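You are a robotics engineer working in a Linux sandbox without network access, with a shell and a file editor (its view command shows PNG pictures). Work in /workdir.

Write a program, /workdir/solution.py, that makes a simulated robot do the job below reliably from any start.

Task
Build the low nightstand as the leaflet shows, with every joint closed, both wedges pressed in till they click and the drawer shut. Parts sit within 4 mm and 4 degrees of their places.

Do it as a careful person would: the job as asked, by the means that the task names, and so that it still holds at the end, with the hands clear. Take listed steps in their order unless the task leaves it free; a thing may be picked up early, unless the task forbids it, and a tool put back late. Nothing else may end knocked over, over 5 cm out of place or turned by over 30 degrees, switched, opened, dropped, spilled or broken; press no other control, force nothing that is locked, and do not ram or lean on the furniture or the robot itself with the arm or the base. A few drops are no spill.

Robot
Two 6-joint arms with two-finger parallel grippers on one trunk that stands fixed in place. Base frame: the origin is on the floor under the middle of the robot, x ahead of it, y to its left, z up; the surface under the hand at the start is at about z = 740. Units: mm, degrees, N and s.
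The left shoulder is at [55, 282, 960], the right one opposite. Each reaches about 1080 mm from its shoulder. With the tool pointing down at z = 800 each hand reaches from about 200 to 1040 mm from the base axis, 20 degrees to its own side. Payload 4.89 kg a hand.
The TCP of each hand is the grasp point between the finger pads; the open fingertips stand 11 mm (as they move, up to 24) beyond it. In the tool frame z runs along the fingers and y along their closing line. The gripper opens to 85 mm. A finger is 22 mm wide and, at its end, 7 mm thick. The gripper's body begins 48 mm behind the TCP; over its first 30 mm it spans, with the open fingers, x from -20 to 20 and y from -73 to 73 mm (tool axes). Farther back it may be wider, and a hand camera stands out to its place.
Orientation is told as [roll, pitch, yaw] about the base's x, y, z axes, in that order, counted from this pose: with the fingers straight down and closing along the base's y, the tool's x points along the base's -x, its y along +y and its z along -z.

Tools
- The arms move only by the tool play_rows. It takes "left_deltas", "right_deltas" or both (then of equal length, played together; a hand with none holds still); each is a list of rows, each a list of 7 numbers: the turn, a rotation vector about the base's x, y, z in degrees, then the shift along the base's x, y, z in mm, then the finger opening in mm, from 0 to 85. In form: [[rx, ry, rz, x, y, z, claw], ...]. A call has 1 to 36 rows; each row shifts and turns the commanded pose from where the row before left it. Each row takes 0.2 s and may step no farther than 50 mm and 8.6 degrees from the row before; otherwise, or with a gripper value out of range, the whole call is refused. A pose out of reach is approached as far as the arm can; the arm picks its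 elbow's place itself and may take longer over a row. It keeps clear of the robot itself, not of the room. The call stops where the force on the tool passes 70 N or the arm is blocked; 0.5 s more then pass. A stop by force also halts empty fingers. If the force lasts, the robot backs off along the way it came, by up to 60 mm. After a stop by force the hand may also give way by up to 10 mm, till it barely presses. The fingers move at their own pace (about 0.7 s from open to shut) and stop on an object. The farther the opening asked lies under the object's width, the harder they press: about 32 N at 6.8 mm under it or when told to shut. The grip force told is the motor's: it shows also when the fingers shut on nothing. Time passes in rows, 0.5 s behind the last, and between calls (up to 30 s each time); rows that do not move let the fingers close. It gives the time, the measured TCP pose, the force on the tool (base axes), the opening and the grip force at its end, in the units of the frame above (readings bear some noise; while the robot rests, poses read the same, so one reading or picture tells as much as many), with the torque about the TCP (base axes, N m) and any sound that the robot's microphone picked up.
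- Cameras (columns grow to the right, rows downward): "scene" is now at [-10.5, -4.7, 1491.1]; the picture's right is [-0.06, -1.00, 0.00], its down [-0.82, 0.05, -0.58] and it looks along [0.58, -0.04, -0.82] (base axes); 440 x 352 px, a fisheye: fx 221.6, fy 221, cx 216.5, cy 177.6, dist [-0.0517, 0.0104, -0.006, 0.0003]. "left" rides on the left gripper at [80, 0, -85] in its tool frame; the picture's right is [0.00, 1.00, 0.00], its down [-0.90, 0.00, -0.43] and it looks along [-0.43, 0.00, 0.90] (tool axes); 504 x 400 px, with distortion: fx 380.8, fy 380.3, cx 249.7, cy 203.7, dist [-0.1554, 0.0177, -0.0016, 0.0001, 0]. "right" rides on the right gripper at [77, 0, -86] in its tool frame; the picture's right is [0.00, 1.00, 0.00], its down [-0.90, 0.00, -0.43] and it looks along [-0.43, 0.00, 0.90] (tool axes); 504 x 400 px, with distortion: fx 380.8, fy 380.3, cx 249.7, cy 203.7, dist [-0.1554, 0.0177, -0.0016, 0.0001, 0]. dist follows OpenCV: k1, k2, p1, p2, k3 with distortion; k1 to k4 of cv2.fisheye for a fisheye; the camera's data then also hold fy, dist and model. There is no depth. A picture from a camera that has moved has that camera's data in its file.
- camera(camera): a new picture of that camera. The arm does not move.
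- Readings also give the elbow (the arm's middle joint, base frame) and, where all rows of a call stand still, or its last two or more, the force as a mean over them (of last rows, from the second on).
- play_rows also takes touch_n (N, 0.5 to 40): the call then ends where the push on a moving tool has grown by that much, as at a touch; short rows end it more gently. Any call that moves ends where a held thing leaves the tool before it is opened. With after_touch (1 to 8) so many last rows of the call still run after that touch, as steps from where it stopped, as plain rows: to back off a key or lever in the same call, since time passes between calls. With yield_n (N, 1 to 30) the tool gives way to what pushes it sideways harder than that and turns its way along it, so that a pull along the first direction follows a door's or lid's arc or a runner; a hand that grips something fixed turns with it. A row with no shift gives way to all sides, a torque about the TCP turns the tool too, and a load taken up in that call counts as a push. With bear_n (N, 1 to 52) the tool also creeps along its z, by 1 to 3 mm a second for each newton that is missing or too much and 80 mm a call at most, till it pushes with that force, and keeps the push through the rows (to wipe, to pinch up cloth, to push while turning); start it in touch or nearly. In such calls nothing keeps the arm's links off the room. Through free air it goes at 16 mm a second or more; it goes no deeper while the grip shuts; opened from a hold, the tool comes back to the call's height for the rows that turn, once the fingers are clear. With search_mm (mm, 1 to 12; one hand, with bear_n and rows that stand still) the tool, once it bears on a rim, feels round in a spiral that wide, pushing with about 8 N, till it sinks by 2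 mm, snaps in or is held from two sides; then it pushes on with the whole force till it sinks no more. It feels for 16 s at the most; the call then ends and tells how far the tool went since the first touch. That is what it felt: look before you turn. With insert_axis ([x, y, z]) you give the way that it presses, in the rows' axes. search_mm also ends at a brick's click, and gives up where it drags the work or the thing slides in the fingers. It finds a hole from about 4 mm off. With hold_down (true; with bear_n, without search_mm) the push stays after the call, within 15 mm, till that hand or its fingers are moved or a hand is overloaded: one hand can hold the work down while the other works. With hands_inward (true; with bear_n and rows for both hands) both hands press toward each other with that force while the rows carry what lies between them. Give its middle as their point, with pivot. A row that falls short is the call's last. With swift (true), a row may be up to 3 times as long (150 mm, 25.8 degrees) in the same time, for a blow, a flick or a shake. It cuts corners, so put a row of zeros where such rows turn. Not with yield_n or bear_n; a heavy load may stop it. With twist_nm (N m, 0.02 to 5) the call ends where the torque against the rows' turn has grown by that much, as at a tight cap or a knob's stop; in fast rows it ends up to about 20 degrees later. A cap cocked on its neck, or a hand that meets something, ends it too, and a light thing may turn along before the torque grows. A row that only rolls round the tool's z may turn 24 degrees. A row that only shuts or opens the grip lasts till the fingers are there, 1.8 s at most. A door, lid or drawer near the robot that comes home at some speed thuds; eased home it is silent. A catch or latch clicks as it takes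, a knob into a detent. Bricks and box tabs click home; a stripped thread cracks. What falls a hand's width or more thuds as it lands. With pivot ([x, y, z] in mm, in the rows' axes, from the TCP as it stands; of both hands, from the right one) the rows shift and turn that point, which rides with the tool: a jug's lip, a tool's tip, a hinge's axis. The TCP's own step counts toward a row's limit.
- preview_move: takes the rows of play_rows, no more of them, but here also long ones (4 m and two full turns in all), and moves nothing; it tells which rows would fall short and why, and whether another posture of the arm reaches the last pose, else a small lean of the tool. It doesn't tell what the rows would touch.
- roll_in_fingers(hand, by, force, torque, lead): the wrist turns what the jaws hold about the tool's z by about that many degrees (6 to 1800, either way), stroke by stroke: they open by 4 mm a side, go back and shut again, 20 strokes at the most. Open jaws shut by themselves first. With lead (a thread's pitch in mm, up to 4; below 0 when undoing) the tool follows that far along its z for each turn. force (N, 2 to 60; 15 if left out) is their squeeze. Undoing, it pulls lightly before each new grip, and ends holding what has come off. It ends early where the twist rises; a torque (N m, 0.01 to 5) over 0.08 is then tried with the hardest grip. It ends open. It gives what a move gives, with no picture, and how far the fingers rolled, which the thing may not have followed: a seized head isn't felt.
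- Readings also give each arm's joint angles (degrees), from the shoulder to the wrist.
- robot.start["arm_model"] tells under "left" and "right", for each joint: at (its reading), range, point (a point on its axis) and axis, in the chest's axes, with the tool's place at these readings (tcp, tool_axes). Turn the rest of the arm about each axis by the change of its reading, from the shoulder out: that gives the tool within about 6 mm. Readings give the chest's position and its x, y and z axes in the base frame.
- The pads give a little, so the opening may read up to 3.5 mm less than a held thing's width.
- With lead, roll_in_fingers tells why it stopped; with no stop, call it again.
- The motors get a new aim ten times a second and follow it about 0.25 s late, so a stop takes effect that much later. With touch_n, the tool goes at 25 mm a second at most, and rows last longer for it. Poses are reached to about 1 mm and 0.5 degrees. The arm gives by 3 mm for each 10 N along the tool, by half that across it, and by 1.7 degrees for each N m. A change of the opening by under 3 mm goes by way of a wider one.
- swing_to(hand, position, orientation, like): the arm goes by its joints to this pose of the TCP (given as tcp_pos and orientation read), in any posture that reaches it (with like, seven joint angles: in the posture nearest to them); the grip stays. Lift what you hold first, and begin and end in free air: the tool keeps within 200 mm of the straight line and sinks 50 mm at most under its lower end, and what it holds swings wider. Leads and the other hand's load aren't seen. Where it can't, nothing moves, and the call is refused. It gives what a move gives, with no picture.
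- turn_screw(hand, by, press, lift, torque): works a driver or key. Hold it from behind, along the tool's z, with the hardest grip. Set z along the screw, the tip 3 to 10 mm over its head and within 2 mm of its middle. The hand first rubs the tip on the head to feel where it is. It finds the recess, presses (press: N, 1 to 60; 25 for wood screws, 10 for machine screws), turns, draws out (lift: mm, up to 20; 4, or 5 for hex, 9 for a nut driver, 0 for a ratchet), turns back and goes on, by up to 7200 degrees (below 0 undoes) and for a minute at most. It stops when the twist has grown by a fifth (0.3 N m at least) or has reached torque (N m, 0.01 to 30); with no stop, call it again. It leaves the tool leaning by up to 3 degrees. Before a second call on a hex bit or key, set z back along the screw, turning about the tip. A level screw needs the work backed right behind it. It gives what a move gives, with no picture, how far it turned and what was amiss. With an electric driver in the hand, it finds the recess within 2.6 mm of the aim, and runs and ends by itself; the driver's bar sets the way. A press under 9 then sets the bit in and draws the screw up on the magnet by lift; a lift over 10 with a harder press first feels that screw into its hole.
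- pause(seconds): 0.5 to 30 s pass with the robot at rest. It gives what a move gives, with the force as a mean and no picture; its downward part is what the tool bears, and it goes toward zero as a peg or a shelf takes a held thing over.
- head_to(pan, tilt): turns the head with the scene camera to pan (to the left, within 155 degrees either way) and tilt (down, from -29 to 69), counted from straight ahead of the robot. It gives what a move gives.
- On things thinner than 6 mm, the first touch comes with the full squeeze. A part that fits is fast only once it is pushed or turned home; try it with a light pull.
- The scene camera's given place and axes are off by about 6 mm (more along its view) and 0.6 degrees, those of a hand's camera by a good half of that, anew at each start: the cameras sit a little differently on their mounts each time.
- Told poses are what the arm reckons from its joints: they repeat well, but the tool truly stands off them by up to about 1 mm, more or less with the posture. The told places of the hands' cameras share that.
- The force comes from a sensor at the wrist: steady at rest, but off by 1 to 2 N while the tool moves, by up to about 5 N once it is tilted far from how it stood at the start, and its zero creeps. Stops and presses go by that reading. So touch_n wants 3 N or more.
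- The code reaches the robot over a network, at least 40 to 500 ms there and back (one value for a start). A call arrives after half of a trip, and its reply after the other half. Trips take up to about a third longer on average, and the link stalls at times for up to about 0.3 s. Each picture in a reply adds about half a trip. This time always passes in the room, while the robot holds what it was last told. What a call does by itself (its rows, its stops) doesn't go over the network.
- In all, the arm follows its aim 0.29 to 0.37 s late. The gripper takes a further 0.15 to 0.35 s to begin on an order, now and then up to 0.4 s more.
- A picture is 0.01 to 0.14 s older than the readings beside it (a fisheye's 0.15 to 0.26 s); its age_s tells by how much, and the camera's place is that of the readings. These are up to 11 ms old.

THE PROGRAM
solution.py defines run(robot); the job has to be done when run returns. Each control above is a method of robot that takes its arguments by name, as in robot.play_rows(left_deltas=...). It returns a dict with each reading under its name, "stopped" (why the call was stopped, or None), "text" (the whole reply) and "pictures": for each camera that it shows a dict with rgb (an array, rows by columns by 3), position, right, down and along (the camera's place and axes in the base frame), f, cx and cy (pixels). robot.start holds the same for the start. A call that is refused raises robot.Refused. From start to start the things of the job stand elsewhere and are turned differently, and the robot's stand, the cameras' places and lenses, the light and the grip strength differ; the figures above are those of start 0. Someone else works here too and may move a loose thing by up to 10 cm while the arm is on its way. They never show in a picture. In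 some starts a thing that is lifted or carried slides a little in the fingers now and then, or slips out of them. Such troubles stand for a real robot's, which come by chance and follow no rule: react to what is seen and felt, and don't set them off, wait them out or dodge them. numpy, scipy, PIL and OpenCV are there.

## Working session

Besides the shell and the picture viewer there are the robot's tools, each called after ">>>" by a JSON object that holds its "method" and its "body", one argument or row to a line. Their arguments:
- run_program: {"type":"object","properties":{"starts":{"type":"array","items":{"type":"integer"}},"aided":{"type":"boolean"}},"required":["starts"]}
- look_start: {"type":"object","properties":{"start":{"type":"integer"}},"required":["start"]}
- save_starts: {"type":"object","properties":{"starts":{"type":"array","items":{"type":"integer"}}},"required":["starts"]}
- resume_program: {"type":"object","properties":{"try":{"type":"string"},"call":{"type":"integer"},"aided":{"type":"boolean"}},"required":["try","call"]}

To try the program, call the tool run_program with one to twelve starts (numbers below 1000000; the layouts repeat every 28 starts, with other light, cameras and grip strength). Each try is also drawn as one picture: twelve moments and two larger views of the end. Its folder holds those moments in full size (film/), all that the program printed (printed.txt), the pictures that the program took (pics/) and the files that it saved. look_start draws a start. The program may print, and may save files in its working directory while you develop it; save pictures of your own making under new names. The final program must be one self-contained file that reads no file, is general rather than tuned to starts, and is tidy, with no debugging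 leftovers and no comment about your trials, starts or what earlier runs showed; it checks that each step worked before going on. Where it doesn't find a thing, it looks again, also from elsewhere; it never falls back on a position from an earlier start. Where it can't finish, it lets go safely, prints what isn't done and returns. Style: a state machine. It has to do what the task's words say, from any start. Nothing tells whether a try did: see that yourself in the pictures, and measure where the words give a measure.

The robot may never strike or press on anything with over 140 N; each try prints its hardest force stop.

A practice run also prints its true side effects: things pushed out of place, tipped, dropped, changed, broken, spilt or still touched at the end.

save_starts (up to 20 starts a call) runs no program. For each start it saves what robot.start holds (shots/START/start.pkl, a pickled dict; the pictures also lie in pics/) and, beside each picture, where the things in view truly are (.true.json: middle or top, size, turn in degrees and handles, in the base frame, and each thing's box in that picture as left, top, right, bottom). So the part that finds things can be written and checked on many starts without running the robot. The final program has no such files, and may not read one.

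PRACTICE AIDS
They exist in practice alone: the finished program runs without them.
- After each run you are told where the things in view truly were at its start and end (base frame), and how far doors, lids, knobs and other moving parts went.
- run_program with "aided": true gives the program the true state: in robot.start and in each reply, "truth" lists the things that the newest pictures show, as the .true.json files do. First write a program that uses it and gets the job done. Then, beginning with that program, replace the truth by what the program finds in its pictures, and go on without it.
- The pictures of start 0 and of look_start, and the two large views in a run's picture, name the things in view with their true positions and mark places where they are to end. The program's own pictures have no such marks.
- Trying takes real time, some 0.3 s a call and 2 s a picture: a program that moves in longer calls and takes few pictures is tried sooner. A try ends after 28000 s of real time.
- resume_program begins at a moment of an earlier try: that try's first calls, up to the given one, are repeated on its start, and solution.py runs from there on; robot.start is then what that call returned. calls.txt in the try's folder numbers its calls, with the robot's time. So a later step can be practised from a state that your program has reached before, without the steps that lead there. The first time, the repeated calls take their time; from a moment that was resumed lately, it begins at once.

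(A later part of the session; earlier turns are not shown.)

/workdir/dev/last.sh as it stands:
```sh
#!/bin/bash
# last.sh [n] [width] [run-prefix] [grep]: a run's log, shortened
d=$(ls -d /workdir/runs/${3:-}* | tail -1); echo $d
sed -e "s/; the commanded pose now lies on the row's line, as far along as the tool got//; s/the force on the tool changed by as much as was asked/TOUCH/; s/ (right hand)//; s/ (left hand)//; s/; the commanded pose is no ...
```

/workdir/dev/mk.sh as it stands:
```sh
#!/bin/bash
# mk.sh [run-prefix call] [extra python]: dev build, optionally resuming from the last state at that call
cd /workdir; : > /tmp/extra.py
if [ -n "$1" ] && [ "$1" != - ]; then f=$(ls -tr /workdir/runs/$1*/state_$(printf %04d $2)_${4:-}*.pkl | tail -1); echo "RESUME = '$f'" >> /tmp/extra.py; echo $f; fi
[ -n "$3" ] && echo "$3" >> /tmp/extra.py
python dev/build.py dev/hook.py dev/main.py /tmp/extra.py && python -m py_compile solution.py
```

```bash
cd /workdir; for s in 0 1 2 3; do dev/last.sh 200 190 025_start$s '^(##|!!|   |Trace|  File|[A-Z])|leant' | grep -v 'TROUBLE.*no \(hold\|way\)' | awk '!(/^## .*(TOW|FIND)/ && seen[$2 $3]++)' | head -64; done | cut -c1-170
```

```text
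/workdir/runs/025_start0
## 0 SURVEY None t=0
   STEP PICK_UP hand 1 w 34.0 cover 0.46 [-20.   0. 133.] [1. 0. 0.] station [ 911. -188.  793.] None 2.6s
## 26 PICK_UP right post t=40
   FIT post 1 n=150 share=0.99 moved [-0.   0.5  0.  -0.  -0.   0. ] mine-true [-1.0 -0.8 0.0] tilt 90
!! TROUBLE 29 PICK_UP the right hand was stopped: stopped in row 9: TOUCH
## 30 FIND right post t=80
   STEP PICK_UP hand 1 w 34.0 cover 0.46 [-20.   0. 133.] [1. 0. 0.] station [ 911. -188.  793.] None 1.9s
## 30 PICK_UP right post t=80
   FIT post 1 n=151 share=0.69 moved [-6.   6.2  0.   0.   0.  -0.1] mine-true [17.0 77.4 0.0] tilt 90
   FIT post 1 n=81 share=0.99 moved [ 0.  -0.6 -0.  -0.   0.2  0.2] mine-true [82.0 -0.0 0.1] tilt 90
   STEP SET_DOWN hand 1 w 34.0 cover 0.46 [-19.  -1. 133.] [ 1.  0. -0.] station [ 911. -188.  793.] None 2.0s
## 37 SET_DOWN right post t=93
   FIT post 1 n=82 share=0.84 moved [-0.1 -0.2  1.2  0.  -3.7 -0.2] mine-true [68.5 44.9 4.7] tilt 94
   FIT post 1 n=150 share=0.68 moved [ 0.2 -0.3 -0.   0.  -0.   0.2] mine-true [67.6 44.8 0.0] tilt 90
   STEP PICK_UP hand 1 w 34.0 cover 0.58 [-16.   0. 119.] [ 0.71  0.   -0.71] station None None 0.3s
## 44 PICK_UP right post t=106
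   FIT post 1 n=167 share=0.53 moved [-6.2 -2.1 -0.  -0.   0.   0.1] mine-true [61.4 42.6 -0.0] tilt 90
!! TROUBLE 46 PICK_UP the post is not where it was
## 46 FIND right post t=117
   FOUND post [ 844. -234.  793.] mine-true [-1.0 -0.7 -0.0] tilt 90 2.2s
## 52 FIND right post t=134
   STEP PICK_UP hand 1 w 34.0 cover 0.58 [-16.   0. 119.] [ 0.71  0.   -0.71] station None None 0.4s
## 52 PICK_UP right post t=134
   FIT post 1 n=167 share=0.95 moved [-0.3  1.5 -0.  -0.   0.  -0. ] mine-true [-1.2 0.7 -0.0] tilt 90
   FIT post 1 n=124 share=0.82 moved [-2.3 -0.5  1.5  0.2  1.1 -0.2] mine-true [-1.4 0.4 -2.7] tilt 90
   STEP JOIN hand 1 w 34.0 cover 0.47 [-18.   1. 118.] [ 0.72  0.   -0.69] station None None 0.0s
## 58 JOIN right post t=152
   FIT post 1 n=130 share=0.99 moved [ 1.4 -0.1 -0.6  0.1 -1.2 -0.1] mine-true [-0.0 -0.1 0.1] tilt 1
   doubt 6.52 -> 1.17 with 2 views 0.3s
   ALL post 3 n=400 share=0.94 moved [-0.3 -1.   0.1  0.1  0.1  0.1] mine-true [0.3 -1.1 0.3] tilt 1
   ALL base 3 n=455 share=0.95 moved [-0.   0.9 -0.  -0.   0.   0.1] mine-true [0.0 -0.4 -0.0] tilt 0
   view errors [[-0.9 0.3 0.2] [0.3 -0.1 -0.5] [0.4 0.3 -0.4]]
      align [[0.44 -0.3 -0.33]]
## 69 CHECK right post t=178
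   doubt 2.18 -> 0.70 with 1 views 0.5s
   FIT post 2 n=225 share=0.97 moved [ 1.4  0.5 -0.4  0.1 -0.1 -0.7] mine-true [1.2 -0.0 0.6] tilt 0
   ALL post 2 n=253 share=0.97 moved [ 0.2  0.1  0.9 -0.   0.1 -0. ] mine-true [1.4 0.0 1.5] tilt 0
   ALL base 2 n=252 share=0.95 moved [ 1.6  0.8 -0.   0.   0.  -0.1] mine-true [1.6 0.4 -0.0] tilt 0
   view errors [[0.7 0.6 0.1] [-0.4 0.3 -1.0]]
   CHECKED right post CHOOSE [[-0.0 0.2 0.5]] [ 0.   0.1  0.5  0.1  0.  -0.7]
   STEP SLIDE left side arm [-25. -43.   0.] [ 0.  0. -1.] 4.1s
## 73 SLIDE left side arm t=186
   FIT left side arm 1 n=719 share=0.83 moved [ 0.2 -0.1  0.   0.   0.  -0. ] mine-true [-0.6 -1.5 -0.0] tilt 90
   FIT left side arm 1 n=714 share=0.83 moved [1.1 1.3 0.  0.  0.  0.2] mine-true [-0.3 -1.6 -0.0] tilt 90
   STEP PICK_UP hand 1 w 34.0 cover 0.53 [-18.   0. 140.] [ 0.87  0.   -0.5 ] station [ 928. -120.  793.] None 2.4s
## 81 PICK_UP left post t=206
   FIT post 1 n=312 share=0.97 moved [-1.   0.4  0.  -0.   0.   0. ] mine-true [-1.7 -0.4 -0.0] tilt 90
   FIT post 1 n=104 share=0.97 moved [-0.  -0.5 -0.2 -0.   0.  -0.1] mine-true [-1.5 -0.0 0.4] tilt 90
   STEP SET_DOWN hand 1 w 34.0 cover 0.53 [-18.  -1. 139.] [ 0.87  0.   -0.5 ] station [ 928. -120.  793.] None 2.5s
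## 87 SET_DOWN left post t=220
   FIT post 1 n=126 share=0.82 moved [-5.7 -0.2  8.9  0.1 -0.3  0.1] mine-true [3.9 7.4 -0.0] tilt 91
   FIT post 1 n=312 share=0.90 moved [-3.4 -5.3 -0.  -0.   0.  -0.2] mine-true [1.1 1.4 -0.0] tilt 90
   STEP SLIDE right side arm [-38. -65.   0.] [ 0.08 -0.19 -0.98] 5.0s
## 94 SLIDE right side arm t=242
   FIT right side arm 1 n=661 share=0.84 moved [ 0.5  0.2  0.   0.  -0.   0. ] mine-true [0.4 -0.6 -0.0] tilt 90
   FIT right side arm 1 n=584 share=0.25 moved [ 6.1  4.7 -0.   0.   0.   1.4] mine-true [6.8 0.1 -0.0] tilt 90
## 102 TOW left post t=264
   FIT post 1 n=129 share=0.97 moved [-0.2 -0.8 -0.3 -0.  -0.1  0.1] mine-true [1.2 -0.7 1.2] tilt 0
   doubt 63.83 -> 0.97 with 2 views 0.8s
   FIT base 2 n=506 share=0.94 moved [-2.2  0.9  0.   0.   0.   0.4] mine-true [0.1 -0.9 0.0] tilt 0
   TOWED [904.5 -291.9 740.0] rot [0.0 0.0 -53.29]
## 114 TOW left post t=300
   FIT post 1 n=124 share=0.96 moved [-0.6  1.1  0.3  0.1  0.2 -0. ] mine-true [0.6 0.3 1.2] tilt 0
/workdir/runs/025_start1
## 0 SURVEY None t=0
   STEP PICK_UP hand 1 w 34.0 cover 0.62 [-14.   0. 133.] [1. 0. 0.] station [ 772. -280.  755.] None 3.1s
## 26 PICK_UP right post t=42
   FIT post 1 n=142 share=0.98 moved [-0.  0.  0.  0.  0.  0.] mine-true [-0.6 -1.0 0.0] tilt 90
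   FIT post 1 n=82 share=0.97 moved [-0.   0.4 -0.2  0.  -0.   0. ] mine-true [-1.1 -0.5 0.1] tilt 90
   STEP SET_DOWN hand 1 w 34.0 cover 0.62 [-13.   0. 133.] [ 1. -0. -0.] station [ 898. -185.  793.] None 1.8s
## 32 SET_DOWN right post t=83
   FIT post 1 n=82 share=0.79 moved [-0.   0.2  0.3  0.  -0.7 -0.1] mine-true [0.2 0.3 0.3] tilt 90
   FIT post 1 n=148 share=0.96 moved [-0.  -0.   0.   0.   0.  -0.3] mine-true [-0.1 -0.1 0.0] tilt 90
   STEP PICK_UP hand 1 w 34.0 cover 0.53 [-18.   0. 116.] [ 0.87  0.   -0.5 ] station None None 0.5s
## 39 PICK_UP right post t=98
   FIT post 1 n=124 share=0.97 moved [-1.1 -0.4  0.  -0.  -0.   0. ] mine-true [-1.2 -0.4 0.0] tilt 90
   FIT post 1 n=86 share=0.92 moved [-0.8  0.5  1.3 -0.2  1.2  0.4] mine-true [-1.0 -0.9 -2.1] tilt 90
   STEP JOIN hand 1 w 34.0 cover 0.46 [-20.  -0. 115.] [ 0.88 -0.   -0.48] station None None 0.0s
## 46 JOIN right post t=117
   FIT post 1 n=84 share=0.95 moved [-0.6  0.2  1.   0.   0.  -0.1] mine-true [3.8 0.2 1.6] tilt 1
   doubt 6.75 -> 1.30 with 2 views 0.3s
   ALL post 3 n=309 share=0.82 moved [ 1.  -0.5 -0.4  0.4 -1.   0.2] mine-true [1.9 -0.7 0.8] tilt 1
   ALL base 3 n=589 share=0.89 moved [-0.1  0.2 -0.   0.  -0.   0.2] mine-true [0.1 -0.8 0.0] tilt 0
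   view errors [[-0.9 0.0 0.1] [0.4 -0.0 -0.0] [0.4 0.3 -0.6]]
      align [[0.29 -0.14 0.26]]
## 58 CHECK right post t=145
   doubt 8.31 -> 0.45 with 2 views 0.9s
   FIT post 3 n=306 share=0.90 moved [ 2.6  0.2 -0.8 -0.1  0.3 -1.6] mine-true [3.3 -0.2 0.2] tilt 0
   ALL post 3 n=332 share=0.90 moved [ 0.1  0.   1.1 -0.   0.1 -0.2] mine-true [3.4 -0.2 1.3] tilt 0
   ALL base 3 n=359 share=0.95 moved [ 2.   0.3 -0.   0.   0.  -0.2] mine-true [2.1 -0.5 -0.0] tilt 0
   view errors [[0.3 0.6 0.2] [-1.1 0.3 -1.2] [0.9 -0.2 -0.6]]
   CHECKED right post CHOOSE [[0.2 0.3 0.4]] [ 0.4  0.3  0.4 -0.1  0.4 -1.5]
   STEP SLIDE left side arm [-19. -72.   0.] [ 0.  0. -1.] 3.6s
## 64 SLIDE left side arm t=158
   FIT left side arm 1 n=461 share=0.82 moved [-0.3 -0.3 -0.   0.  -0.  -0. ] mine-true [-0.8 -0.6 -0.0] tilt 90
   FIT left side arm 1 n=458 share=0.83 moved [ 0.6  0.7 -0.   0.  -0.   0.1] mine-true [-0.5 -0.8 -0.0] tilt 90
   STEP PICK_UP hand 1 w 34.0 cover 0.53 [-18.   0. 140.] [ 0.87  0.   -0.5 ] station [ 922. -173.  793.] None 2.4s
## 72 PICK_UP left post t=180
   FIT post 1 n=314 share=0.96 moved [-1.7  0.1  0.   0.   0.  -0. ] mine-true [-1.9 -0.5 0.0] tilt 90
   FIT post 1 n=112 share=0.93 moved [ 0.1  0.3 -0.  -0.   0.1 -0.1] mine-true [-2.8 -0.8 -0.3] tilt 90
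   STEP SET_DOWN hand 1 w 34.0 cover 0.53 [-18.   0. 140.] [ 0.87  0.   -0.5 ] station [ 922. -173.  793.] None 2.4s
## 78 SET_DOWN left post t=198
   FIT post 1 n=113 share=0.83 moved [ 0.1  0.1  0.  -0.  -0.  -0. ] mine-true [-1.8 -2.7 -0.4] tilt 90
   FIT post 1 n=318 share=0.77 moved [ 0.7  1.2 -0.  -0.   0.   0.2] mine-true [-1.4 -1.6 -0.0] tilt 90
## 85 TOW left post t=215
   FIT post 1 n=124 share=0.95 moved [ 0.1 -0.3 -0.3 -0.  -0.   0.2] mine-true [3.6 -0.4 1.1] tilt 0
   doubt 63.83 -> 0.97 with 2 views 0.7s
   FIT base 2 n=648 share=0.82 moved [ 3.   0.7 -0.   0.   0.  -1. ] mine-true [1.0 -1.4 -0.0] tilt 0
   TOWED [942.2 -273.6 740.0] rot [0.0 0.0 -43.55]
## 97 TOW left post t=247
   FIT post 1 n=102 share=0.97 moved [-2.4  0.5  0.   0.  -0.1 -0.3] mine-true [2.2 -0.0 0.3] tilt 0
   doubt 63.83 -> 0.97 with 2 views 1.4s
   FIT base 2 n=477 share=0.34 moved [-2.7 -4.2  0.   0.  -0.   0.4] mine-true [-3.2 -0.9 -1.0] tilt 6
!! TROUBLE 109 TOW the base is not where it was
   TOWED [790.5 -329.7 740.0] rot [-0.0 -0.0 -95.78]
## 109 FIND left post t=281
!! TROUBLE 121 FIND the base is not where it was
## 121 FIND left post t=314
   FOUND base [ 781. -365.  759.] mine-true [3.3 -19.8 0.0] tilt 5 5.8s
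## 132 FIND left post t=362
   STEP SLIDE right side arm [-13. -48.   0.] [ 0.08 -0.19 -0.98] 4.8s
## 132 SLIDE right side arm t=362
   FIT right side arm 1 n=639 share=0.68 moved [0.6 0.  0.  0.  0.  0. ] mine-true [0.3 -0.6 -0.0] tilt 90
   FIT right side arm 1 n=611 share=0.73 moved [ 0.6  0.9  0.   0.   0.  -0.3] mine-true [0.8 -0.4 -0.0] tilt 90
## 140 TOW left post t=391
   TOWED [781.3 -364.8 778.0] rot [130.54 123.94 0.0]
## 140 FIND left post t=391
/workdir/runs/025_start2
## 0 SURVEY None t=0
   STEP PICK_UP hand 1 w 34.0 cover 0.62 [-14.   0. 121.] [1. 0. 0.] station [ 897. -188.  793.] None 2.8s
## 26 PICK_UP right post t=39
   FIT post 1 n=192 share=0.98 moved [-0.7  0.1  0.  -0.   0.  -0. ] mine-true [-1.6 -0.4 0.0] tilt 90
   FIT post 1 n=89 share=0.97 moved [-0.   0.3 -0.4  0.   0.2  0. ] mine-true [-3.0 -0.7 -0.2] tilt 90
   STEP SET_DOWN hand 1 w 34.0 cover 0.62 [-14.   0. 121.] [ 1. -0. -0.] station [ 897. -188.  793.] None 1.6s
## 32 SET_DOWN right post t=82
   FIT post 1 n=92 share=0.81 moved [-0.   0.1  3.3  0.  -0.7  0. ] mine-true [-1.8 -2.4 -0.0] tilt 91
   FIT post 1 n=189 share=0.83 moved [ 1.4  0.7  0.   0.  -0.   0.1] mine-true [-0.9 -1.6 0.0] tilt 90
   STEP PICK_UP hand 1 w 34.0 cover 0.58 [-16.   0. 119.] [ 0.71  0.   -0.71] station None None 0.4s
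## 39 PICK_UP right post t=95
   FIT post 1 n=173 share=0.88 moved [ 0.8 -0.3 -0.  -0.   0.   0.1] mine-true [-0.1 -1.9 0.0] tilt 90
   FIT post 1 n=140 share=0.58 moved [ 1.   0.3 -0.6  0.1 -1.2 -0.1] mine-true [-0.2 -1.5 2.2] tilt 90
   STEP JOIN hand 1 w 34.0 cover 0.62 [-15.  -0. 119.] [ 0.69  0.   -0.73] station None None 0.0s
## 45 JOIN right post t=111
   FIT post 1 n=138 share=0.99 moved [-0.7  0.1  2.3  0.1  0.7 -0.1] mine-true [0.3 -0.2 -0.3] tilt 1
   doubt 3.81 -> 0.83 with 2 views 0.3s
   ALL post 3 n=444 share=0.90 moved [-1.  -0.5 -0.4 -0.   0.3 -0.1] mine-true [1.1 -0.6 1.1] tilt 1
   ALL base 3 n=458 share=0.94 moved [-0.1  1.4  0.   0.   0.   0.1] mine-true [-0.2 0.5 0.0] tilt 0
   view errors [[-0.6 0.4 0.1] [0.2 -0.5 -0.2] [-0.0 -0.3 -0.0]]
      align [[0.06 -0.71 0.55]]
      align [[0.55 0.11 -0.55]]
   FIT post 1 n=134 share=0.99 moved [ 0.1  0.3  0.2 -0.2  0.7  0.2] mine-true [0.7 -0.7 -0.1] tilt 1
   doubt 1.83 -> 0.70 with 2 views 0.2s
   ALL post 3 n=437 share=0.89 moved [-0.5 -0.2 -0.4  0.   0.1 -0. ] mine-true [0.7 -0.1 -0.4] tilt 1
   ALL base 3 n=475 share=0.94 moved [ 0.1 -0.1  0.   0.   0.  -0.1] mine-true [-0.1 0.4 0.0] tilt 0
   view errors [[-0.6 0.5 -0.2] [0.1 -0.6 -0.0] [0.2 -0.2 -0.1]]
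      align [[-1.07 0.22 -0.58]]
      align [[0.37 0.05 0.64]]
      align [[0.39 0.15 -0.06]]
## 68 CHECK right post t=152
   doubt 2.13 -> 0.65 with 1 views 0.4s
   FIT post 2 n=241 share=0.89 moved [ 1.1 -0.6 -0.2  0.   0.2 -1.2] mine-true [1.0 -0.3 0.8] tilt 0
   ALL post 2 n=243 share=0.92 moved [-0.2 -0.2 -0.1 -0.   0.  -0. ] mine-true [0.9 -0.5 0.7] tilt 0
   ALL base 2 n=221 share=0.93 moved [ 0.1 -0.9 -0.   0.   0.   0.1] mine-true [-0.0 -0.5 0.0] tilt 0
   view errors [[0.5 0.8 -0.3] [-0.3 0.3 -0.4]]
   CHECKED right post CHOOSE [[0.2 -0.0 -0.2]] [ 0.3 -0.  -0.2  0.   0.2 -1.3]
   STEP SLIDE left side arm [-13. -48.   0.] [ 0.  0. -1.] 4.0s
## 72 SLIDE left side arm t=160
   FIT left side arm 1 n=742 share=0.81 moved [ 0.5  0.1  0.   0.   0.  -0. ] mine-true [-0.5 -0.6 0.0] tilt 90
   FIT left side arm 1 n=707 share=0.80 moved [0.1 1.  0.  0.  0.  0. ] mine-true [-0.2 -0.4 0.0] tilt 90
   STEP PICK_UP hand 1 w 34.0 cover 0.53 [-18.   0. 140.] [ 0.87  0.   -0.5 ] station [ 899. -118.  793.] None 2.8s
## 80 PICK_UP left post t=179
   FIT post 1 n=316 share=0.97 moved [-0.9  0.3  0.  -0.   0.  -0. ] mine-true [-1.8 -0.4 -0.0] tilt 90
   FIT post 1 n=110 share=0.95 moved [-2.3  0.3  1.4 -0.1  0.1 -0. ] mine-true [0.9 -0.9 0.3] tilt 90
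   STEP SET_DOWN hand 1 w 34.0 cover 0.54 [-18.   0. 143.] [ 0.86  0.   -0.5 ] station [ 957. -159.  793.] None 2.3s
## 86 SET_DOWN left post t=194
   FIT post 1 n=110 share=0.88 moved [-2.   0.1  1.2 -0.   0.1  0. ] mine-true [0.4 3.0 0.2] tilt 90
   FIT post 1 n=320 share=0.81 moved [-0.9 -1.6 -0.  -0.   0.   0.1] mine-true [-0.0 1.1 -0.0] tilt 90
## 93 TOW left post t=213
   FIT post 1 n=116 share=0.97 moved [ 0.4 -0.2 -0.3 -0.  -0.2  0.1] mine-true [1.3 -0.6 0.4] tilt 0
   doubt 63.83 -> 0.97 with 2 views 0.7s
   FIT base 2 n=716 share=0.85 moved [-1.6  0.4 -0.   0.  -0.   0.6] mine-true [-1.1 -0.2 -0.0] tilt 0
   TOWED [904.4 -294.2 740.0] rot [0.0 -0.0 -50.28]
## 105 TOW left post t=247
   FIT post 1 n=116 share=0.98 moved [-2.  -0.3  0.  -0.2  0.4 -0.2] mine-true [1.1 -0.0 0.3] tilt 0
   doubt 63.83 -> 0.96 with 2 views 1.9s
   FIT base 2 n=615 share=0.36 moved [-5.9  1.4 -0.   0.  -0.  -0.8] mine-true [-3.8 1.6 -1.0] tilt 6
!! TROUBLE 117 TOW the base is not where it was
   TOWED [788.1 -324.8 740.0] rot [-0.0 -0.0 -95.04]
## 117 FIND left post t=285
   FOUND base [ 790. -345.  759.] mine-true [4.0 -19.6 -1.0] tilt 6 6.4s
## 129 FIND left post t=312
/workdir/runs/025_start3
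## 0 SURVEY None t=0
   STEP PICK_UP hand 1 w 34.0 cover 0.46 [-20.   0. 133.] [1. 0. 0.] station [ 772. -280.  755.] None 2.6s
## 26 PICK_UP right post t=48
   FIT post 1 n=170 share=0.98 moved [-0.   0.4  0.  -0.  -0.  -0. ] mine-true [-1.2 -0.1 0.0] tilt 90
   FIT post 1 n=85 share=0.98 moved [-0.  -0.2 -0.  -0.   0.4  0.1] mine-true [-1.7 -0.7 -0.5] tilt 90
   STEP SET_DOWN hand 1 w 34.0 cover 0.46 [-19.  -0. 132.] [ 1.  0. -0.] station [ 908. -185.  793.] None 2.0s
## 32 SET_DOWN right post t=92
   FIT post 1 n=86 share=0.75 moved [ 0.  -0.1  0.9 -0.   0.1  0.1] mine-true [-1.5 -0.8 -0.9] tilt 91
   FIT post 1 n=173 share=0.83 moved [ 0.3 -0.4 -0.  -0.   0.   0.1] mine-true [-1.8 -1.3 0.0] tilt 90
   STEP PICK_UP hand 1 w 34.0 cover 0.58 [-16.   0. 119.] [ 0.71  0.   -0.71] station None None 0.3s
## 39 PICK_UP right post t=109
   FIT post 1 n=171 share=0.93 moved [ 0.8  1.2 -0.  -0.   0.   0.1] mine-true [-1.0 -0.2 -0.0] tilt 90
   FIT post 1 n=108 share=0.47 moved [-2.  -0.3  2.1 -0.1  0.9  0.1] mine-true [-0.2 0.3 -2.5] tilt 90
!! TROUBLE 45 PICK_UP the post is not where it was
## 45 FIND right post t=127
   STEP JOIN hand 1 w 34.0 cover 0.58 [-16.  -0. 119.] [ 0.71  0.   -0.71] station None None 0.0s
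## 45 JOIN right post t=127
   FIT post 1 n=128 share=0.85 moved [-1.3 -0.1  1.3  0.1 -0.4 -0.1] mine-true [0.6 -0.1 -0.0] tilt 0
   doubt 6.53 -> 1.21 with 2 views 0.3s
   ALL post 3 n=348 share=0.87 moved [-0.8 -1.5 -0.   0.4  0.2  0.3] mine-true [1.0 -1.1 0.5] tilt 0
   ALL base 3 n=643 share=0.91 moved [ 0.4  0.2 -0.   0.  -0.   0.3] mine-true [0.0 -0.4 -0.0] tilt 0
   view errors [[-0.8 0.0 -0.0] [0.4 -0.0 -0.1] [0.4 0.4 -0.6]]
      align [[0.91 -0.39 0.47]]
      align [[0.17 -0.5 0.01]]
   FIT post 1 n=126 share=0.85 moved [ 0.   0.8 -0.1 -0.   0.4  0. ] mine-true [1.1 -1.0 0.5] tilt 1
   doubt 3.80 -> 1.04 with 2 views 0.2s
   ALL post 3 n=350 share=0.87 moved [ 0.3 -0.6  0.1  0.2 -0.1  0.1] mine-true [0.9 -1.4 0.3] tilt 1
   ALL base 3 n=694 share=0.89 moved [-0.2  0.1 -0.   0.  -0.  -0. ] mine-true [-0.1 -0.3 -0.0] tilt 0
   view errors [[-0.9 -0.1 -0.1] [0.2 0.1 -0.2] [0.7 0.4 -0.5]]
      align [[0.39 -0.29 -0.11]]
## 67 CHECK right post t=174
   doubt 2.09 -> 0.68 with 1 views 0.4s
   FIT post 2 n=242 share=0.91 moved [ 2.   0.6 -0.4  0.   0.  -0.9] mine-true [1.7 0.3 0.6] tilt 0
   ALL post 2 n=262 share=0.94 moved [ 0.3  0.1  0.6 -0.   0.4  0. ] mine-true [2.0 0.4 1.3] tilt 0
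   ALL base 2 n=265 share=0.92 moved [ 1.7  1.  -0.   0.   0.  -0.3] mine-true [1.5 0.8 -0.0] tilt 0
   view errors [[1.0 1.1 -0.0] [-0.6 0.4 -1.3]]
   CHECKED right post CHOOSE [[0.1 0.4 0.3]] [ 0.3  0.4  0.3 -0.   0.4 -0.6]
   STEP SLIDE left side arm [-19. -72.   0.] [ 0.  0. -1.] 3.6s
## 71 SLIDE left side arm t=182
   FIT left side arm 1 n=709 share=0.77 moved [ 0.6 -0.1  0.   0.   0.   0. ] mine-true [-0.2 -0.8 -0.0] tilt 90
   FIT left side arm 1 n=682 share=0.75 moved [0.6 1.7 0.  0.  0.  0.5] mine-true [-0.9 -0.3 -0.0] tilt 90
   STEP PICK_UP hand 1 w 34.0 cover 0.46 [-20.   0. 133.] [1. 0. 0.] station [ 905. -168.  793.] None 2.8s
## 79 PICK_UP left post t=204
   FIT post 1 n=193 share=0.95 moved [-1.3  0.3  0.  -0.   0.  -0. ] mine-true [-3.2 -0.3 0.0] tilt 90
   FIT post 1 n=85 share=0.96 moved [-0.  -0.2  0.3 -0.   0.4 -0.2] mine-true [-3.4 -0.4 0.1] tilt 90
   STEP SET_DOWN hand 1 w 34.0 cover 0.46 [-21.  -0. 133.] [ 1.    0.   -0.01] station [ 905. -168.  793.] None 2.2s
## 85 SET_DOWN left post t=222
   FIT post 1 n=86 share=0.85 moved [-0.  -0.1  0.1 -0.  -0.7  0.1] mine-true [0.3 -1.8 -0.8] tilt 90
   FIT post 1 n=192 share=0.93 moved [-0.3  0.6  0.  -0.  -0.   0.2] mine-true [-0.3 -0.6 -0.0] tilt 90
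## 92 TOW left post t=242
   FIT post 1 n=136 share=0.89 moved [-0.1 -1.   0.2 -0.  -0.3  0.1] mine-true [2.0 -0.6 1.5] tilt 0
   doubt 63.83 -> 0.96 with 2 views 0.7s
   FIT base 2 n=612 share=0.83 moved [-1.   2.4  0.  -0.  -0.  -0.1] mine-true [-1.4 -0.2 0.0] tilt 0
   TOWED [905.4 -291.2 740.0] rot [0.0 -0.0 -52.88]
## 104 TOW left post t=282
   FIT post 1 n=132 share=0.96 moved [-0.9  1.5 -0.2  0.   0.3 -0. ] mine-true [1.5 0.7 1.4] tilt 0
   doubt 63.83 -> 0.96 with 2 views 1.5s
   FIT base 2 n=565 share=0.25 moved [-4.7  2.   0.   0.  -0.  -0.5] mine-true [-5.7 3.7 -1.0] tilt 6
!! TROUBLE 116 TOW the base is not where it was
   TOWED [787.0 -325.3 740.0] rot [-0.0 -0.0 -94.89]
## 116 FIND left post t=323
!! TROUBLE 128 FIND the base is not where it was
## 128 FIND left post t=357
```

View /workdir/runs/025_start2/film.png

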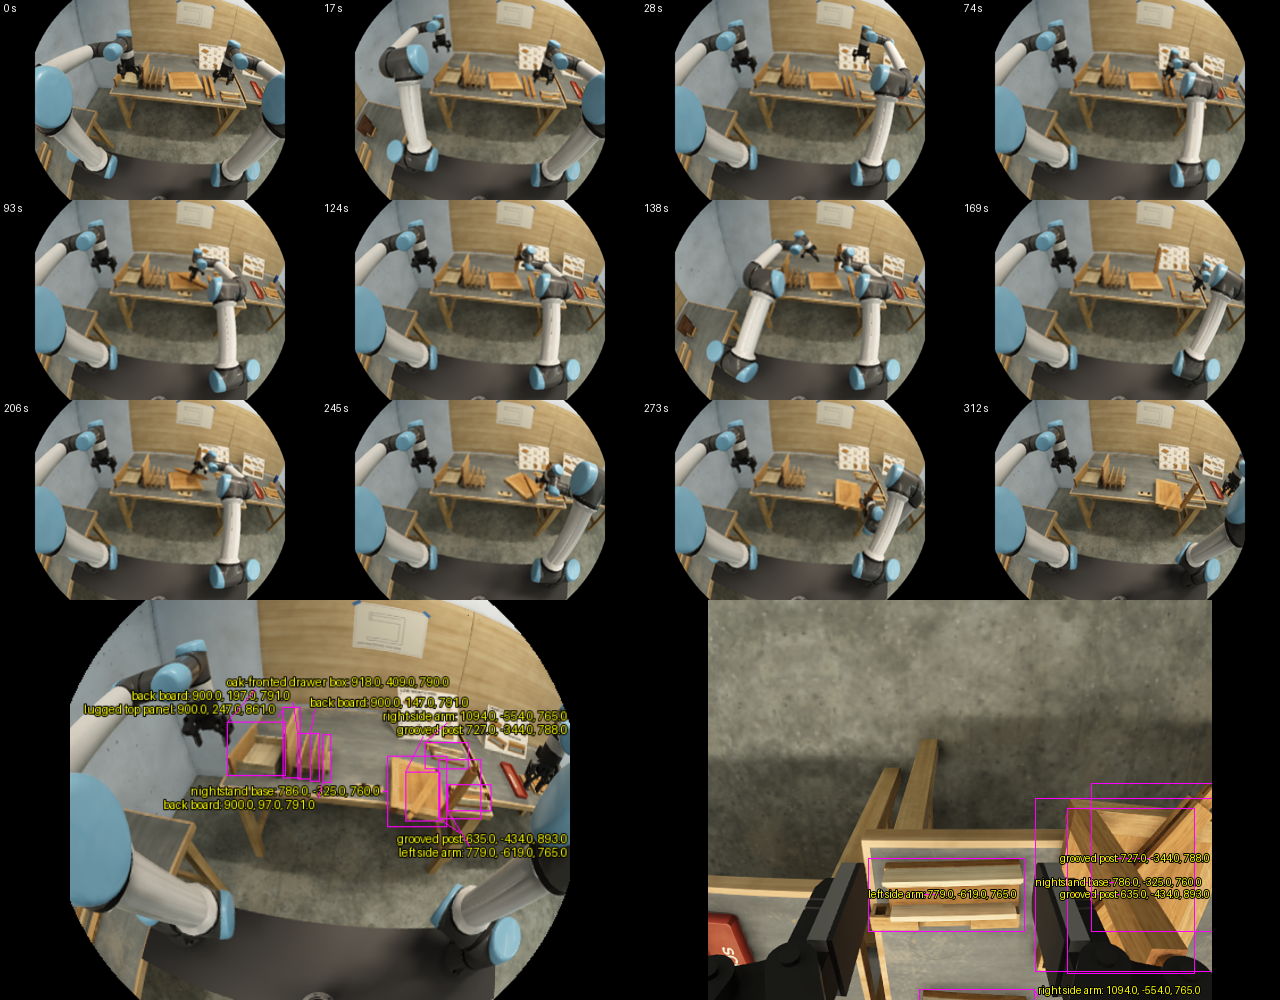

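```bash
cd /workdir; ls runs/025_start3/pics | grep png | sed -n 30,60p | tr '\n' ' '; dev/last.sh 400 260 025_start3 '^(10[4-9]|11[0-6]) '; cat dev/ov.py
```

```text
092_right.png 099_right.png 101_right.png 106_right.png 109_right.png 114_right.png 117_right.png 126_right.png 129_right.png 131_right.png 141_right.png 143_right.png 146_left.png 148_left.png 150_left.png 152_left.png 154_left.png 160_left.png 162_left.png 164_left.png 166_left.png 168_left.png 172_left.png 174_left.png 176_left.png 178_left.png 180_left.png 184_left.png 186_left.png 188_left.png 190_left.png /workdir/runs/025_start3
104 t=282.1 cam 'right'} 
105 t=289.7  Rx17 d=[84.4 -238.1 35.3] c=56 -> [823.4 -493.0 879.9] [-0.1 -59.6 36.6] F[-3.8 0.6 2.5] M[-0.18 -0.09 -0.36] w=56.4 g=0.0 
106 t=289.7 cam 'right'} 
107 t=294.0 {'touch_n': 12} Rx9 d=[47.0 35.2 -34.2] c=56 -> [870.6 -458.2 845.3] [0.2 -60.0 36.0] F[-3.9 1.2 2.8] M[-0.23 -0.06 -0.41] w=56.4 g=0.1 
108 t=295.8  Rx1 d=[0.0 0.0 0.0] c=0 -> [870.2 -457.1 845.6] [0.5 -60.1 35.9] F[-5.6 3.6 3.1] M[-0.17 -0.04 -0.35] w=30.0 g=37.8 
109 t=303.9  Rx36 d=[-207.3 0.1 1.5] c=0 -> [664.0 -457.6 846.7] [0.7 -60.5 1.4] F[0.3 3.5 -0.2] M[0.16 -0.26 -0.4] w=30.0 g=38.1 
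110 t=308.3  Rx17 d=[-10.1 34.3 0.0] c=0 -> [650.6 -423.6 847.2] [-0.2 -59.8 -5.5] F[-11.5 1.3 2.0] M[0.11 0.05 0.13] w=30.0 g=37.4 
111 t=310.3  Rx1 d=[0.0 0.0 0.0] c=56 -> [650.2 -423.9 847.3] [-0.1 -60.0 -5.5] F[-5.3 -0.2 2.2] M[0.09 -0.18 -0.01] w=56.4 g=0.3 
112 t=312.4  Rx6 d=[-56.9 5.6 33.0] c=56 -> [596.5 -417.8 879.7] [-0.1 -60.0 -6.0] F[-4.4 0.5 2.0] M[0.12 -0.14 -0.01] w=56.4 g=0.0 
113 t=317.6  Rx17 d=[0.3 -109.6 47.0] c=56 -> [596.5 -527.5 927.5] [0.0 -32.6 29.6] F[-2.3 0.8 1.7] M[-0.12 -0.21 -0.18] w=56.4 g=0.0 
114 t=317.6 cam 'right'} 
115 t=322.8  Rx15 d=[1.6 211.2 -0.2] c=56 -> [598.0 -316.5 927.2] [0.0 -32.5 -30.2] F[-2.7 0.3 1.2] M[0.09 -0.29 0.07] w=56.4 g=0.1 
116 t=322.8 cam 'right'} 
"""ov.py run-prefix call... : overlays side by side in /tmp/a.png"""
import sys, glob, cv2, numpy as np
d = sorted(glob.glob(f'/workdir/runs/{sys.argv[1]}*'))[-1]
ims = []
for n in sys.argv[2:]:
    for f in sorted(glob.glob(f'{d}/ov/{int(n.split("_")[0]):04d}_{n.split("_")[1] if "_" in n else ""}*.jpg')):
        im = cv2.imread(f)
        for k in range(im.shape[1] // 1008):
            ims.append(cv2.putText(cv2.resize(im[:, k * 1008:(k + 1) * 1008], (756, 600), interpolation=cv2.INTER_AREA), f.split('/')[-1][:-4], (5, 22), 0, .7, (0, 255, 255), 2))
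n = min(2, len(ims))
while len(ims) % n: ims.append(ims[0] * 0)
cv2.imwrite('/tmp/a.png', np.vstack([np.hstack(ims[i:i + n]) for i in range(0, len(ims), n)]))
```

```bash
cd /workdir; python - <<'E'
import cv2, numpy as np
d='runs/025_start3/pics/'
ims=[cv2.imread(d+f)[::-1,::-1] for f in ['114_right.png','117_right.png','126_right.png','129_right.png','146_left.png','148_left.png']]
cv2.imwrite('/tmp/a.png', np.vstack([np.hstack(ims[:3]),np.hstack(ims[3:])]))
E
```

```text
(no output)
```

View /tmp/a.png

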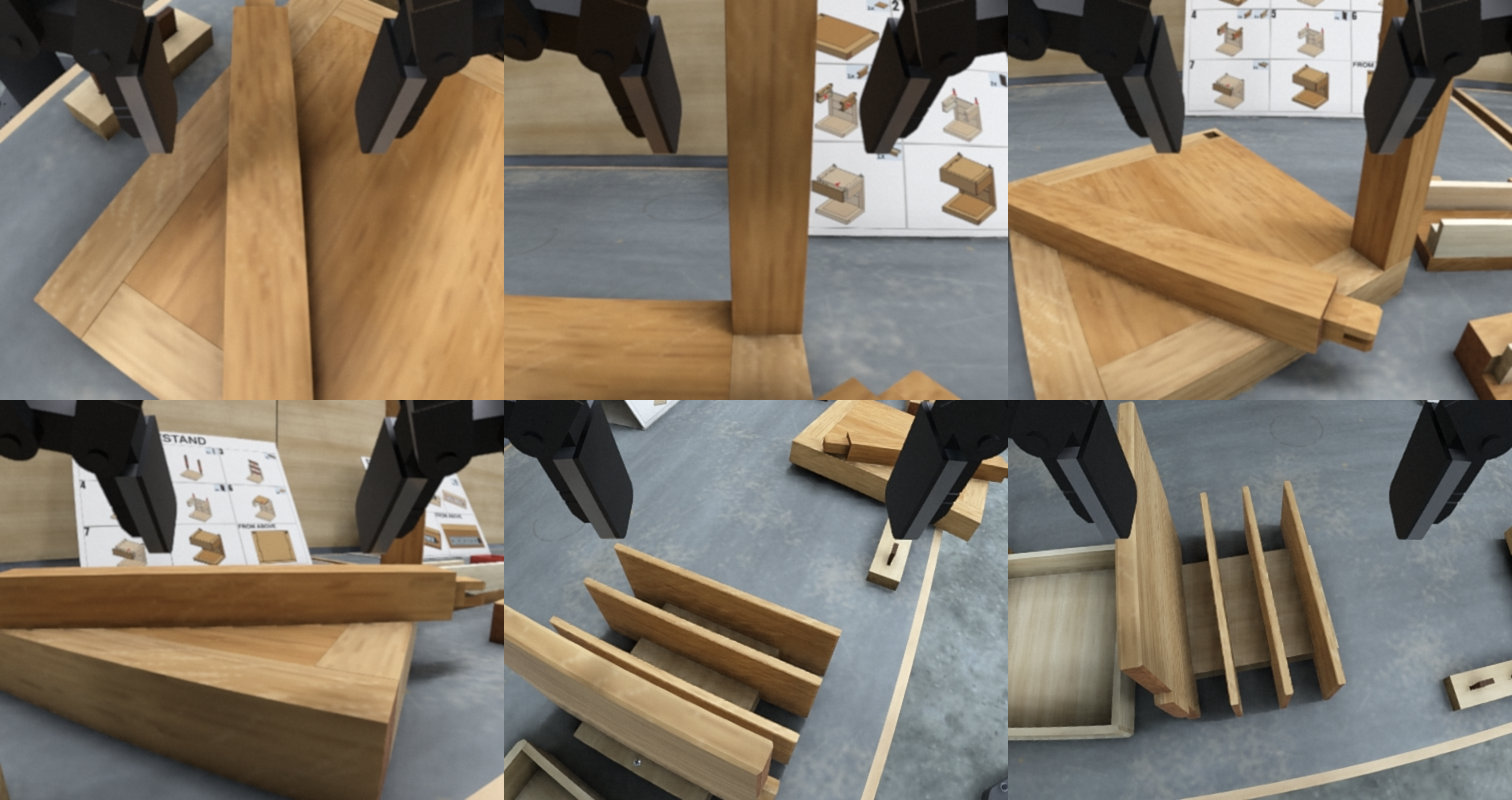

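```bash
cd /workdir; ls runs/025_start3/*.pkl | sed -n 8,24p | xargs -n1 basename | tr '\n' ' '; cat dev/feas.py; dev/mk.sh 025_start3 116 "
def until(b): return True
def after(b):
    h = b.bench.right
    for k, aim in enumerate([((665,-400,735),260,-12,0), ((665,-250,735),260,-12,0), ((690,-440,740),280,-3,35), ((700,-210,740),280,-3,-30)]):
        try: h.travel(looking_at(h, *aim), 85)
        except Trouble as t: log(t); continue
        cv2.imwrite(f'under{k}.png', h.look().rgb[::-1, ::-1, ::-1])
" FIND
```

```text
state_0067_CHECK.pkl state_0071_CHOOSE.pkl state_0071_SLIDE.pkl state_0079_CHOOSE.pkl state_0085_SET_DOWN.pkl state_0092_CHOOSE.pkl state_0092_TOW.pkl state_0104_CHOOSE.pkl state_0104_TOW.pkl state_0116_FIND.pkl state_0128_FIND.pkl state_0139_FIND.pkl state_0150_FIND.pkl state_0161_FIND.pkl state_0172_FIND.pkl state_0183_FIND.pkl state_0194_FIND.pkl exec(open('/workdir/dev/env.py').read())
B = load_state(None, '/workdir/dev/lay/state_0001_CHOOSE.pkl'); b = B.bench
orig = list(b.things)
def study(th, xc, yc, verbose=False, only=None):
    b.base.pose = shift(xc, yc, 740) @ spin(Z, th)
    b.things = [t for t in orig if t.shape in (BASE, RACK, WEDGE_BLOCK, PANEL, DRAWER)]
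    if intrudes(b.base, [t for t in b.things if t is not b.base]): print(th, xc, yc, 'intrudes'); return
    out = []
    for n, j in enumerate(leaflet(b)):
        part = next((t for t in b.things if t.shape is j.shape and t.carrier is None), None)
        new = Thing(j.name, j.shape, j.seat)
        if n and (only is None or n in only):
            T = Transfer(b, part or new); among = T.any + T.grasps.flaws
            if part: among = T.present()
            if j.shape is BOARD: j.turns = j.turns[:1]
            c = j.costs(T, among).min(0)
            out.append('/'.join('%4.1f' % r.min() if np.isfinite(r).any() else '  - ' for r in c))
            if verbose:
                for h, r in zip(b.hands, c):
                    if np.isfinite(r).any():
                        i = r.argmin(); g = T.grasps; P = j.aim() @ g.poses[i]
                        print('   ', j.name, h.side, r[i].round(1), np.isfinite(r).sum(), 'w', g.widths[i], 'cover', g.covers[i].round(2), 'local', g.poses[i][:3, 3], g.poses[i][:3, 2], 'dir', P[:3, 2], 'cam', P[:3, 0], *h.arm.joints(P[None]))
        if part: b.things.remove(part)
        new.carrier = b.base; b.things.append(new); j.part = new
    print('%4d %4d %4d' % (th, xc, yc), '|'.join(out), flush=True)
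if __name__ == '__main__':
    print(' ' * 14, '|'.join('%9s' % s for s in 'postL b1 b2 b3 armL armR wL wR panel drawer'.split()))
    for a in eval(sys.argv[1]): study(*a)
/workdir/runs/025_start3/state_0116_FIND.pkl
```

>>> {"method": "resume_program", "body": {
  "try": "025_start3",
  "call": 116,
  "aided": true
}}

```text
start 3: the program ran to its end; ended at 348 s after 5 calls; force stops 0; side effects: none; picture: runs/026_start3/film.png
truly, at the start (base frame, mm): nightstand base middle [950.0, -111.0, 759.0], turned -85.0 degrees; grooved post middle [907.0, -327.0, 755.0], turned -89.0 degrees; left side arm middle [788.0, -560.0, 765.0], turned 163.0 degrees; grooved post middle [943.0, -390.0, 755.0], turned -91.0 degrees; right side arm middle [943.0, -592.0, 765.0], turned 27.0 degrees; back board middle [900.0, 97.0, 791.0], turned 0.0 degrees; back board middle [900.0, 147.0, 791.0], turned 0.0 degrees; back board middle [900.0, 197.0, 791.0], turned 0.0 degrees; lugged top panel middle [900.0, 247.0, 861.0], turned 0.0 degrees; oak-fronted drawer box middle [898.0, 414.0, 790.0], turned 174.0 degrees; walnut wedge middle [753.0, -80.0, 765.0], turned -90.0 degrees; walnut wedge middle [753.0, -140.0, 765.0], turned -90.0 degrees
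truly, at the end (base frame, mm): nightstand base middle [788.0, -327.0, 760.0], turned 175.0 degrees; grooved post middle [635.0, -434.0, 893.0], turned -6.0 degrees; left side arm middle [773.0, -628.0, 765.0], turned 164.0 degrees; grooved post middle [746.0, -285.0, 794.0], turned -65.0 degrees; right side arm middle [943.0, -592.0, 765.0], turned 27.0 degrees; back board middle [900.0, 97.0, 791.0], turned 0.0 degrees; back board middle [900.0, 147.0, 791.0], turned 0.0 degrees; back board middle [900.0, 197.0, 791.0], turned 0.0 degrees; lugged top panel middle [900.0, 247.0, 861.0], turned 0.0 degrees; oak-fronted drawer box middle [898.0, 414.0, 790.0], turned 174.0 degrees
calls 121 t 347.5 made 1
```

```bash
cd /workdir; dev/last.sh 12 200; python - <<'E'
import cv2, numpy as np, glob
ims=[cv2.resize(cv2.imread(f),None,fx=1.5,fy=1.5) for f in sorted(glob.glob('runs/026_start3/under*.png'))]
print(len(ims))
cv2.imwrite('/tmp/a.png', np.hstack(ims))
E
```

```text
/workdir/runs/026_start3
117 t=332.9  Rx36 d=[-123.5 -5.6 -12.4] c=85 -> [473.7 -321.5 913.9] [-156.8 -60.5 168.2] F[-6.4 0.1 3.1] M[0.07 0.67 -0.27] w=85.3 g=0.1 
118 t=334.6  Rx6 d=[39.1 -77.7 -179.6] c=85 -> [513.3 -375.8 815.2] [-133.5 -84.9 136.4] F[-5.7 1.2 3.1] M[0.12 0.39 -0.22] w=85.3 g=0.1 ["right hand out of reach approached as far as the arm can: row
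the right hand did not get where it should: None
a pose is out of the right hand's reach
119 t=343.2  Rx36 d=[-113.9 82.9 -84.2] c=85 -> [399.8 -293.7 731.6] [93.0 20.9 -15.8] F[-3.1 0.5 2.9] M[-0.34 0.04 -0.51] w=85.3 g=0.0 
120 t=347.5  Rx16 d=[151.9 -244.6 31.7] c=85 -> [551.2 -537.8 762.9] [0.3 -67.1 34.7] F[-3.8 1.1 2.4] M[-0.17 -0.03 -0.44] w=85.3 g=0.0 
121 t=347.5 cam 'right'} 
the right hand has no free way
1
```

View /tmp/a.png

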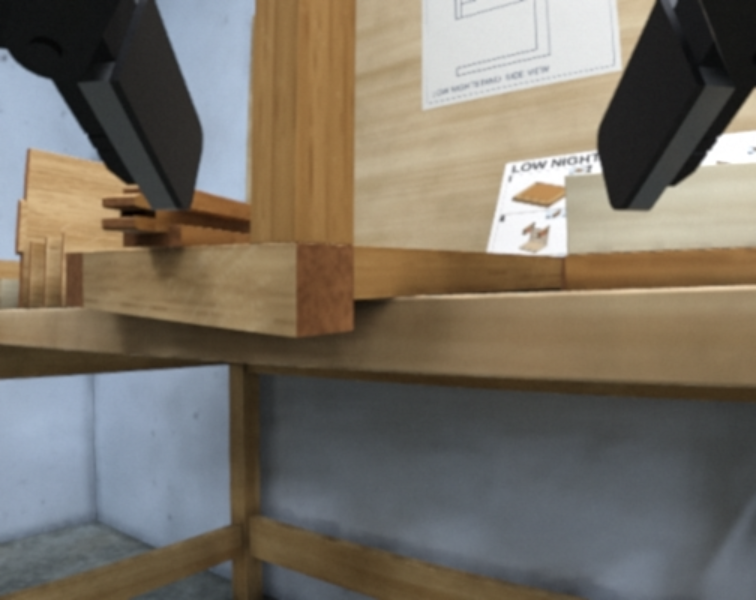

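```bash
cd /workdir; (time python dev/feas.py "[(th,x,y) for th,x in ((-90,815),(-95,825),(-100,835)) for y in (-300,-325,-350)]") 2>&1 | grep -v '^$' > /tmp/f1.txt & (python dev/feas.py "[(th,x,y) for th,x in ((-85,815),(-80,815),(-105,840)) for y in (-300,-325,-350)]") > /tmp/f2.txt; wait; cat /tmp/f1.txt /tmp/f2.txt; python dev/feas.py "[(-95,790,-324,True)]" | cut -c1-230
```

```text
                   postL|       b1|       b2|       b3|     armL|     armR|       wL|       wR|    panel|   drawer
Traceback (most recent call last):
  File "/workdir/dev/feas.py", line 28, in <module>
    for a in eval(sys.argv[1]): study(*a)
                                ~~~~~^^^^
  File "/workdir/dev/feas.py", line 16, in study
    c = j.costs(T, among).min(0)
        ~~~~~~~^^^^^^^^^^
  File "/workdir/src/j_joints.py", line 49, in costs
    return np.array([among + transfer.along([self.aim(by) @ same for by in self.way], among) for same in self.turns])
                             ~~~~~~~~~~~~~~^^^^^^^^^^^^^^^^^^^^^^^^^^^^^^^^^^^^^^^^^^^^^^^^^
  File "/workdir/src/h_planning.py", line 30, in along
    + hand.misgivings(poses[-1] @ self.grasps.poses)
      ~~~~~~~~~~~~~~~^^^^^^^^^^^^^^^^^^^^^^^^^^^^^^^
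  File "/workdir/src/d_motion.py", line 251, in misgivings
    for hand, failed in self.bench.failed if hand is self)
                        ^^^^^^^^^^^^^^^^^
AttributeError: 'Bench' object has no attribute 'failed'
real	0m2.239s
user	0m1.721s
sys	0m0.343s
                   postL|       b1|       b2|       b3|     armL|     armR|       wL|       wR|    panel|   drawer
                   postL|       b1|       b2|       b3|     armL|     armR|       wL|       wR|    panel|   drawerTraceback (most recent call last):
  File "/workdir/dev/feas.py", line 28, in <module>
    for a in eval(sys.argv[1]): study(*a)
                                ~~~~~^^^^
  File "/workdir/dev/feas.py", line 16, in study
    c = j.costs(T, among).min(0)
        ~~~~~~~^^^^^^^^^^
  File "/workdir/src/j_joints.py", line 49, in costs
    return np.array([among + transfer.along([self.aim(by) @ same for by in self.way], among) for same in self.turns])
                             ~~~~~~~~~~~~~~^^^^^^^^^^^^^^^^^^^^^^^^^^^^^^^^^^^^^^^^^^^^^^^^^
  File "/workdir/src/h_planning.py", line 30, in along
    + hand.misgivings(poses[-1] @ self.grasps.poses)
      ~~~~~~~~~~~~~~~^^^^^^^^^^^^^^^^^^^^^^^^^^^^^^^
  File "/workdir/src/d_motion.py", line 251, in misgivings
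    for hand, failed in self.bench.failed if hand is self)
                        ^^^^^^^^^^^^^^^^^
AttributeError: 'Bench' object has no attribute 'failed'
Traceback (most recent call last):
  File "/workdir/dev/feas.py", line 28, in <module>
    for a in eval(sys.argv[1]): study(*a)
                                ~~~~~^^^^
  File "/workdir/dev/feas.py", line 16, in study
    c = j.costs(T, among).min(0)
        ~~~~~~~^^^^^^^^^^
  File "/workdir/src/j_joints.py", line 49, in costs
    return np.array([among + transfer.along([self.aim(by) @ same for by in self.way], among) for same in self.turns])
                             ~~~~~~~~~~~~~~^^^^^^^^^^^^^^^^^^^^^^^^^^^^^^^^^^^^^^^^^^^^^^^^^
  File "/workdir/src/h_planning.py", line 30, in along
    + hand.misgivings(poses[-1] @ self.grasps.poses)
      ~~~~~~~~~~~~~~~^^^^^^^^^^^^^^^^^^^^^^^^^^^^^^^
  File "/workdir/src/d_motion.py", line 251, in misgivings
    for hand, failed in self.bench.failed if hand is self)
                        ^^^^^^^^^^^^^^^^^
AttributeError: 'Bench' object has no attribute 'failed'
```

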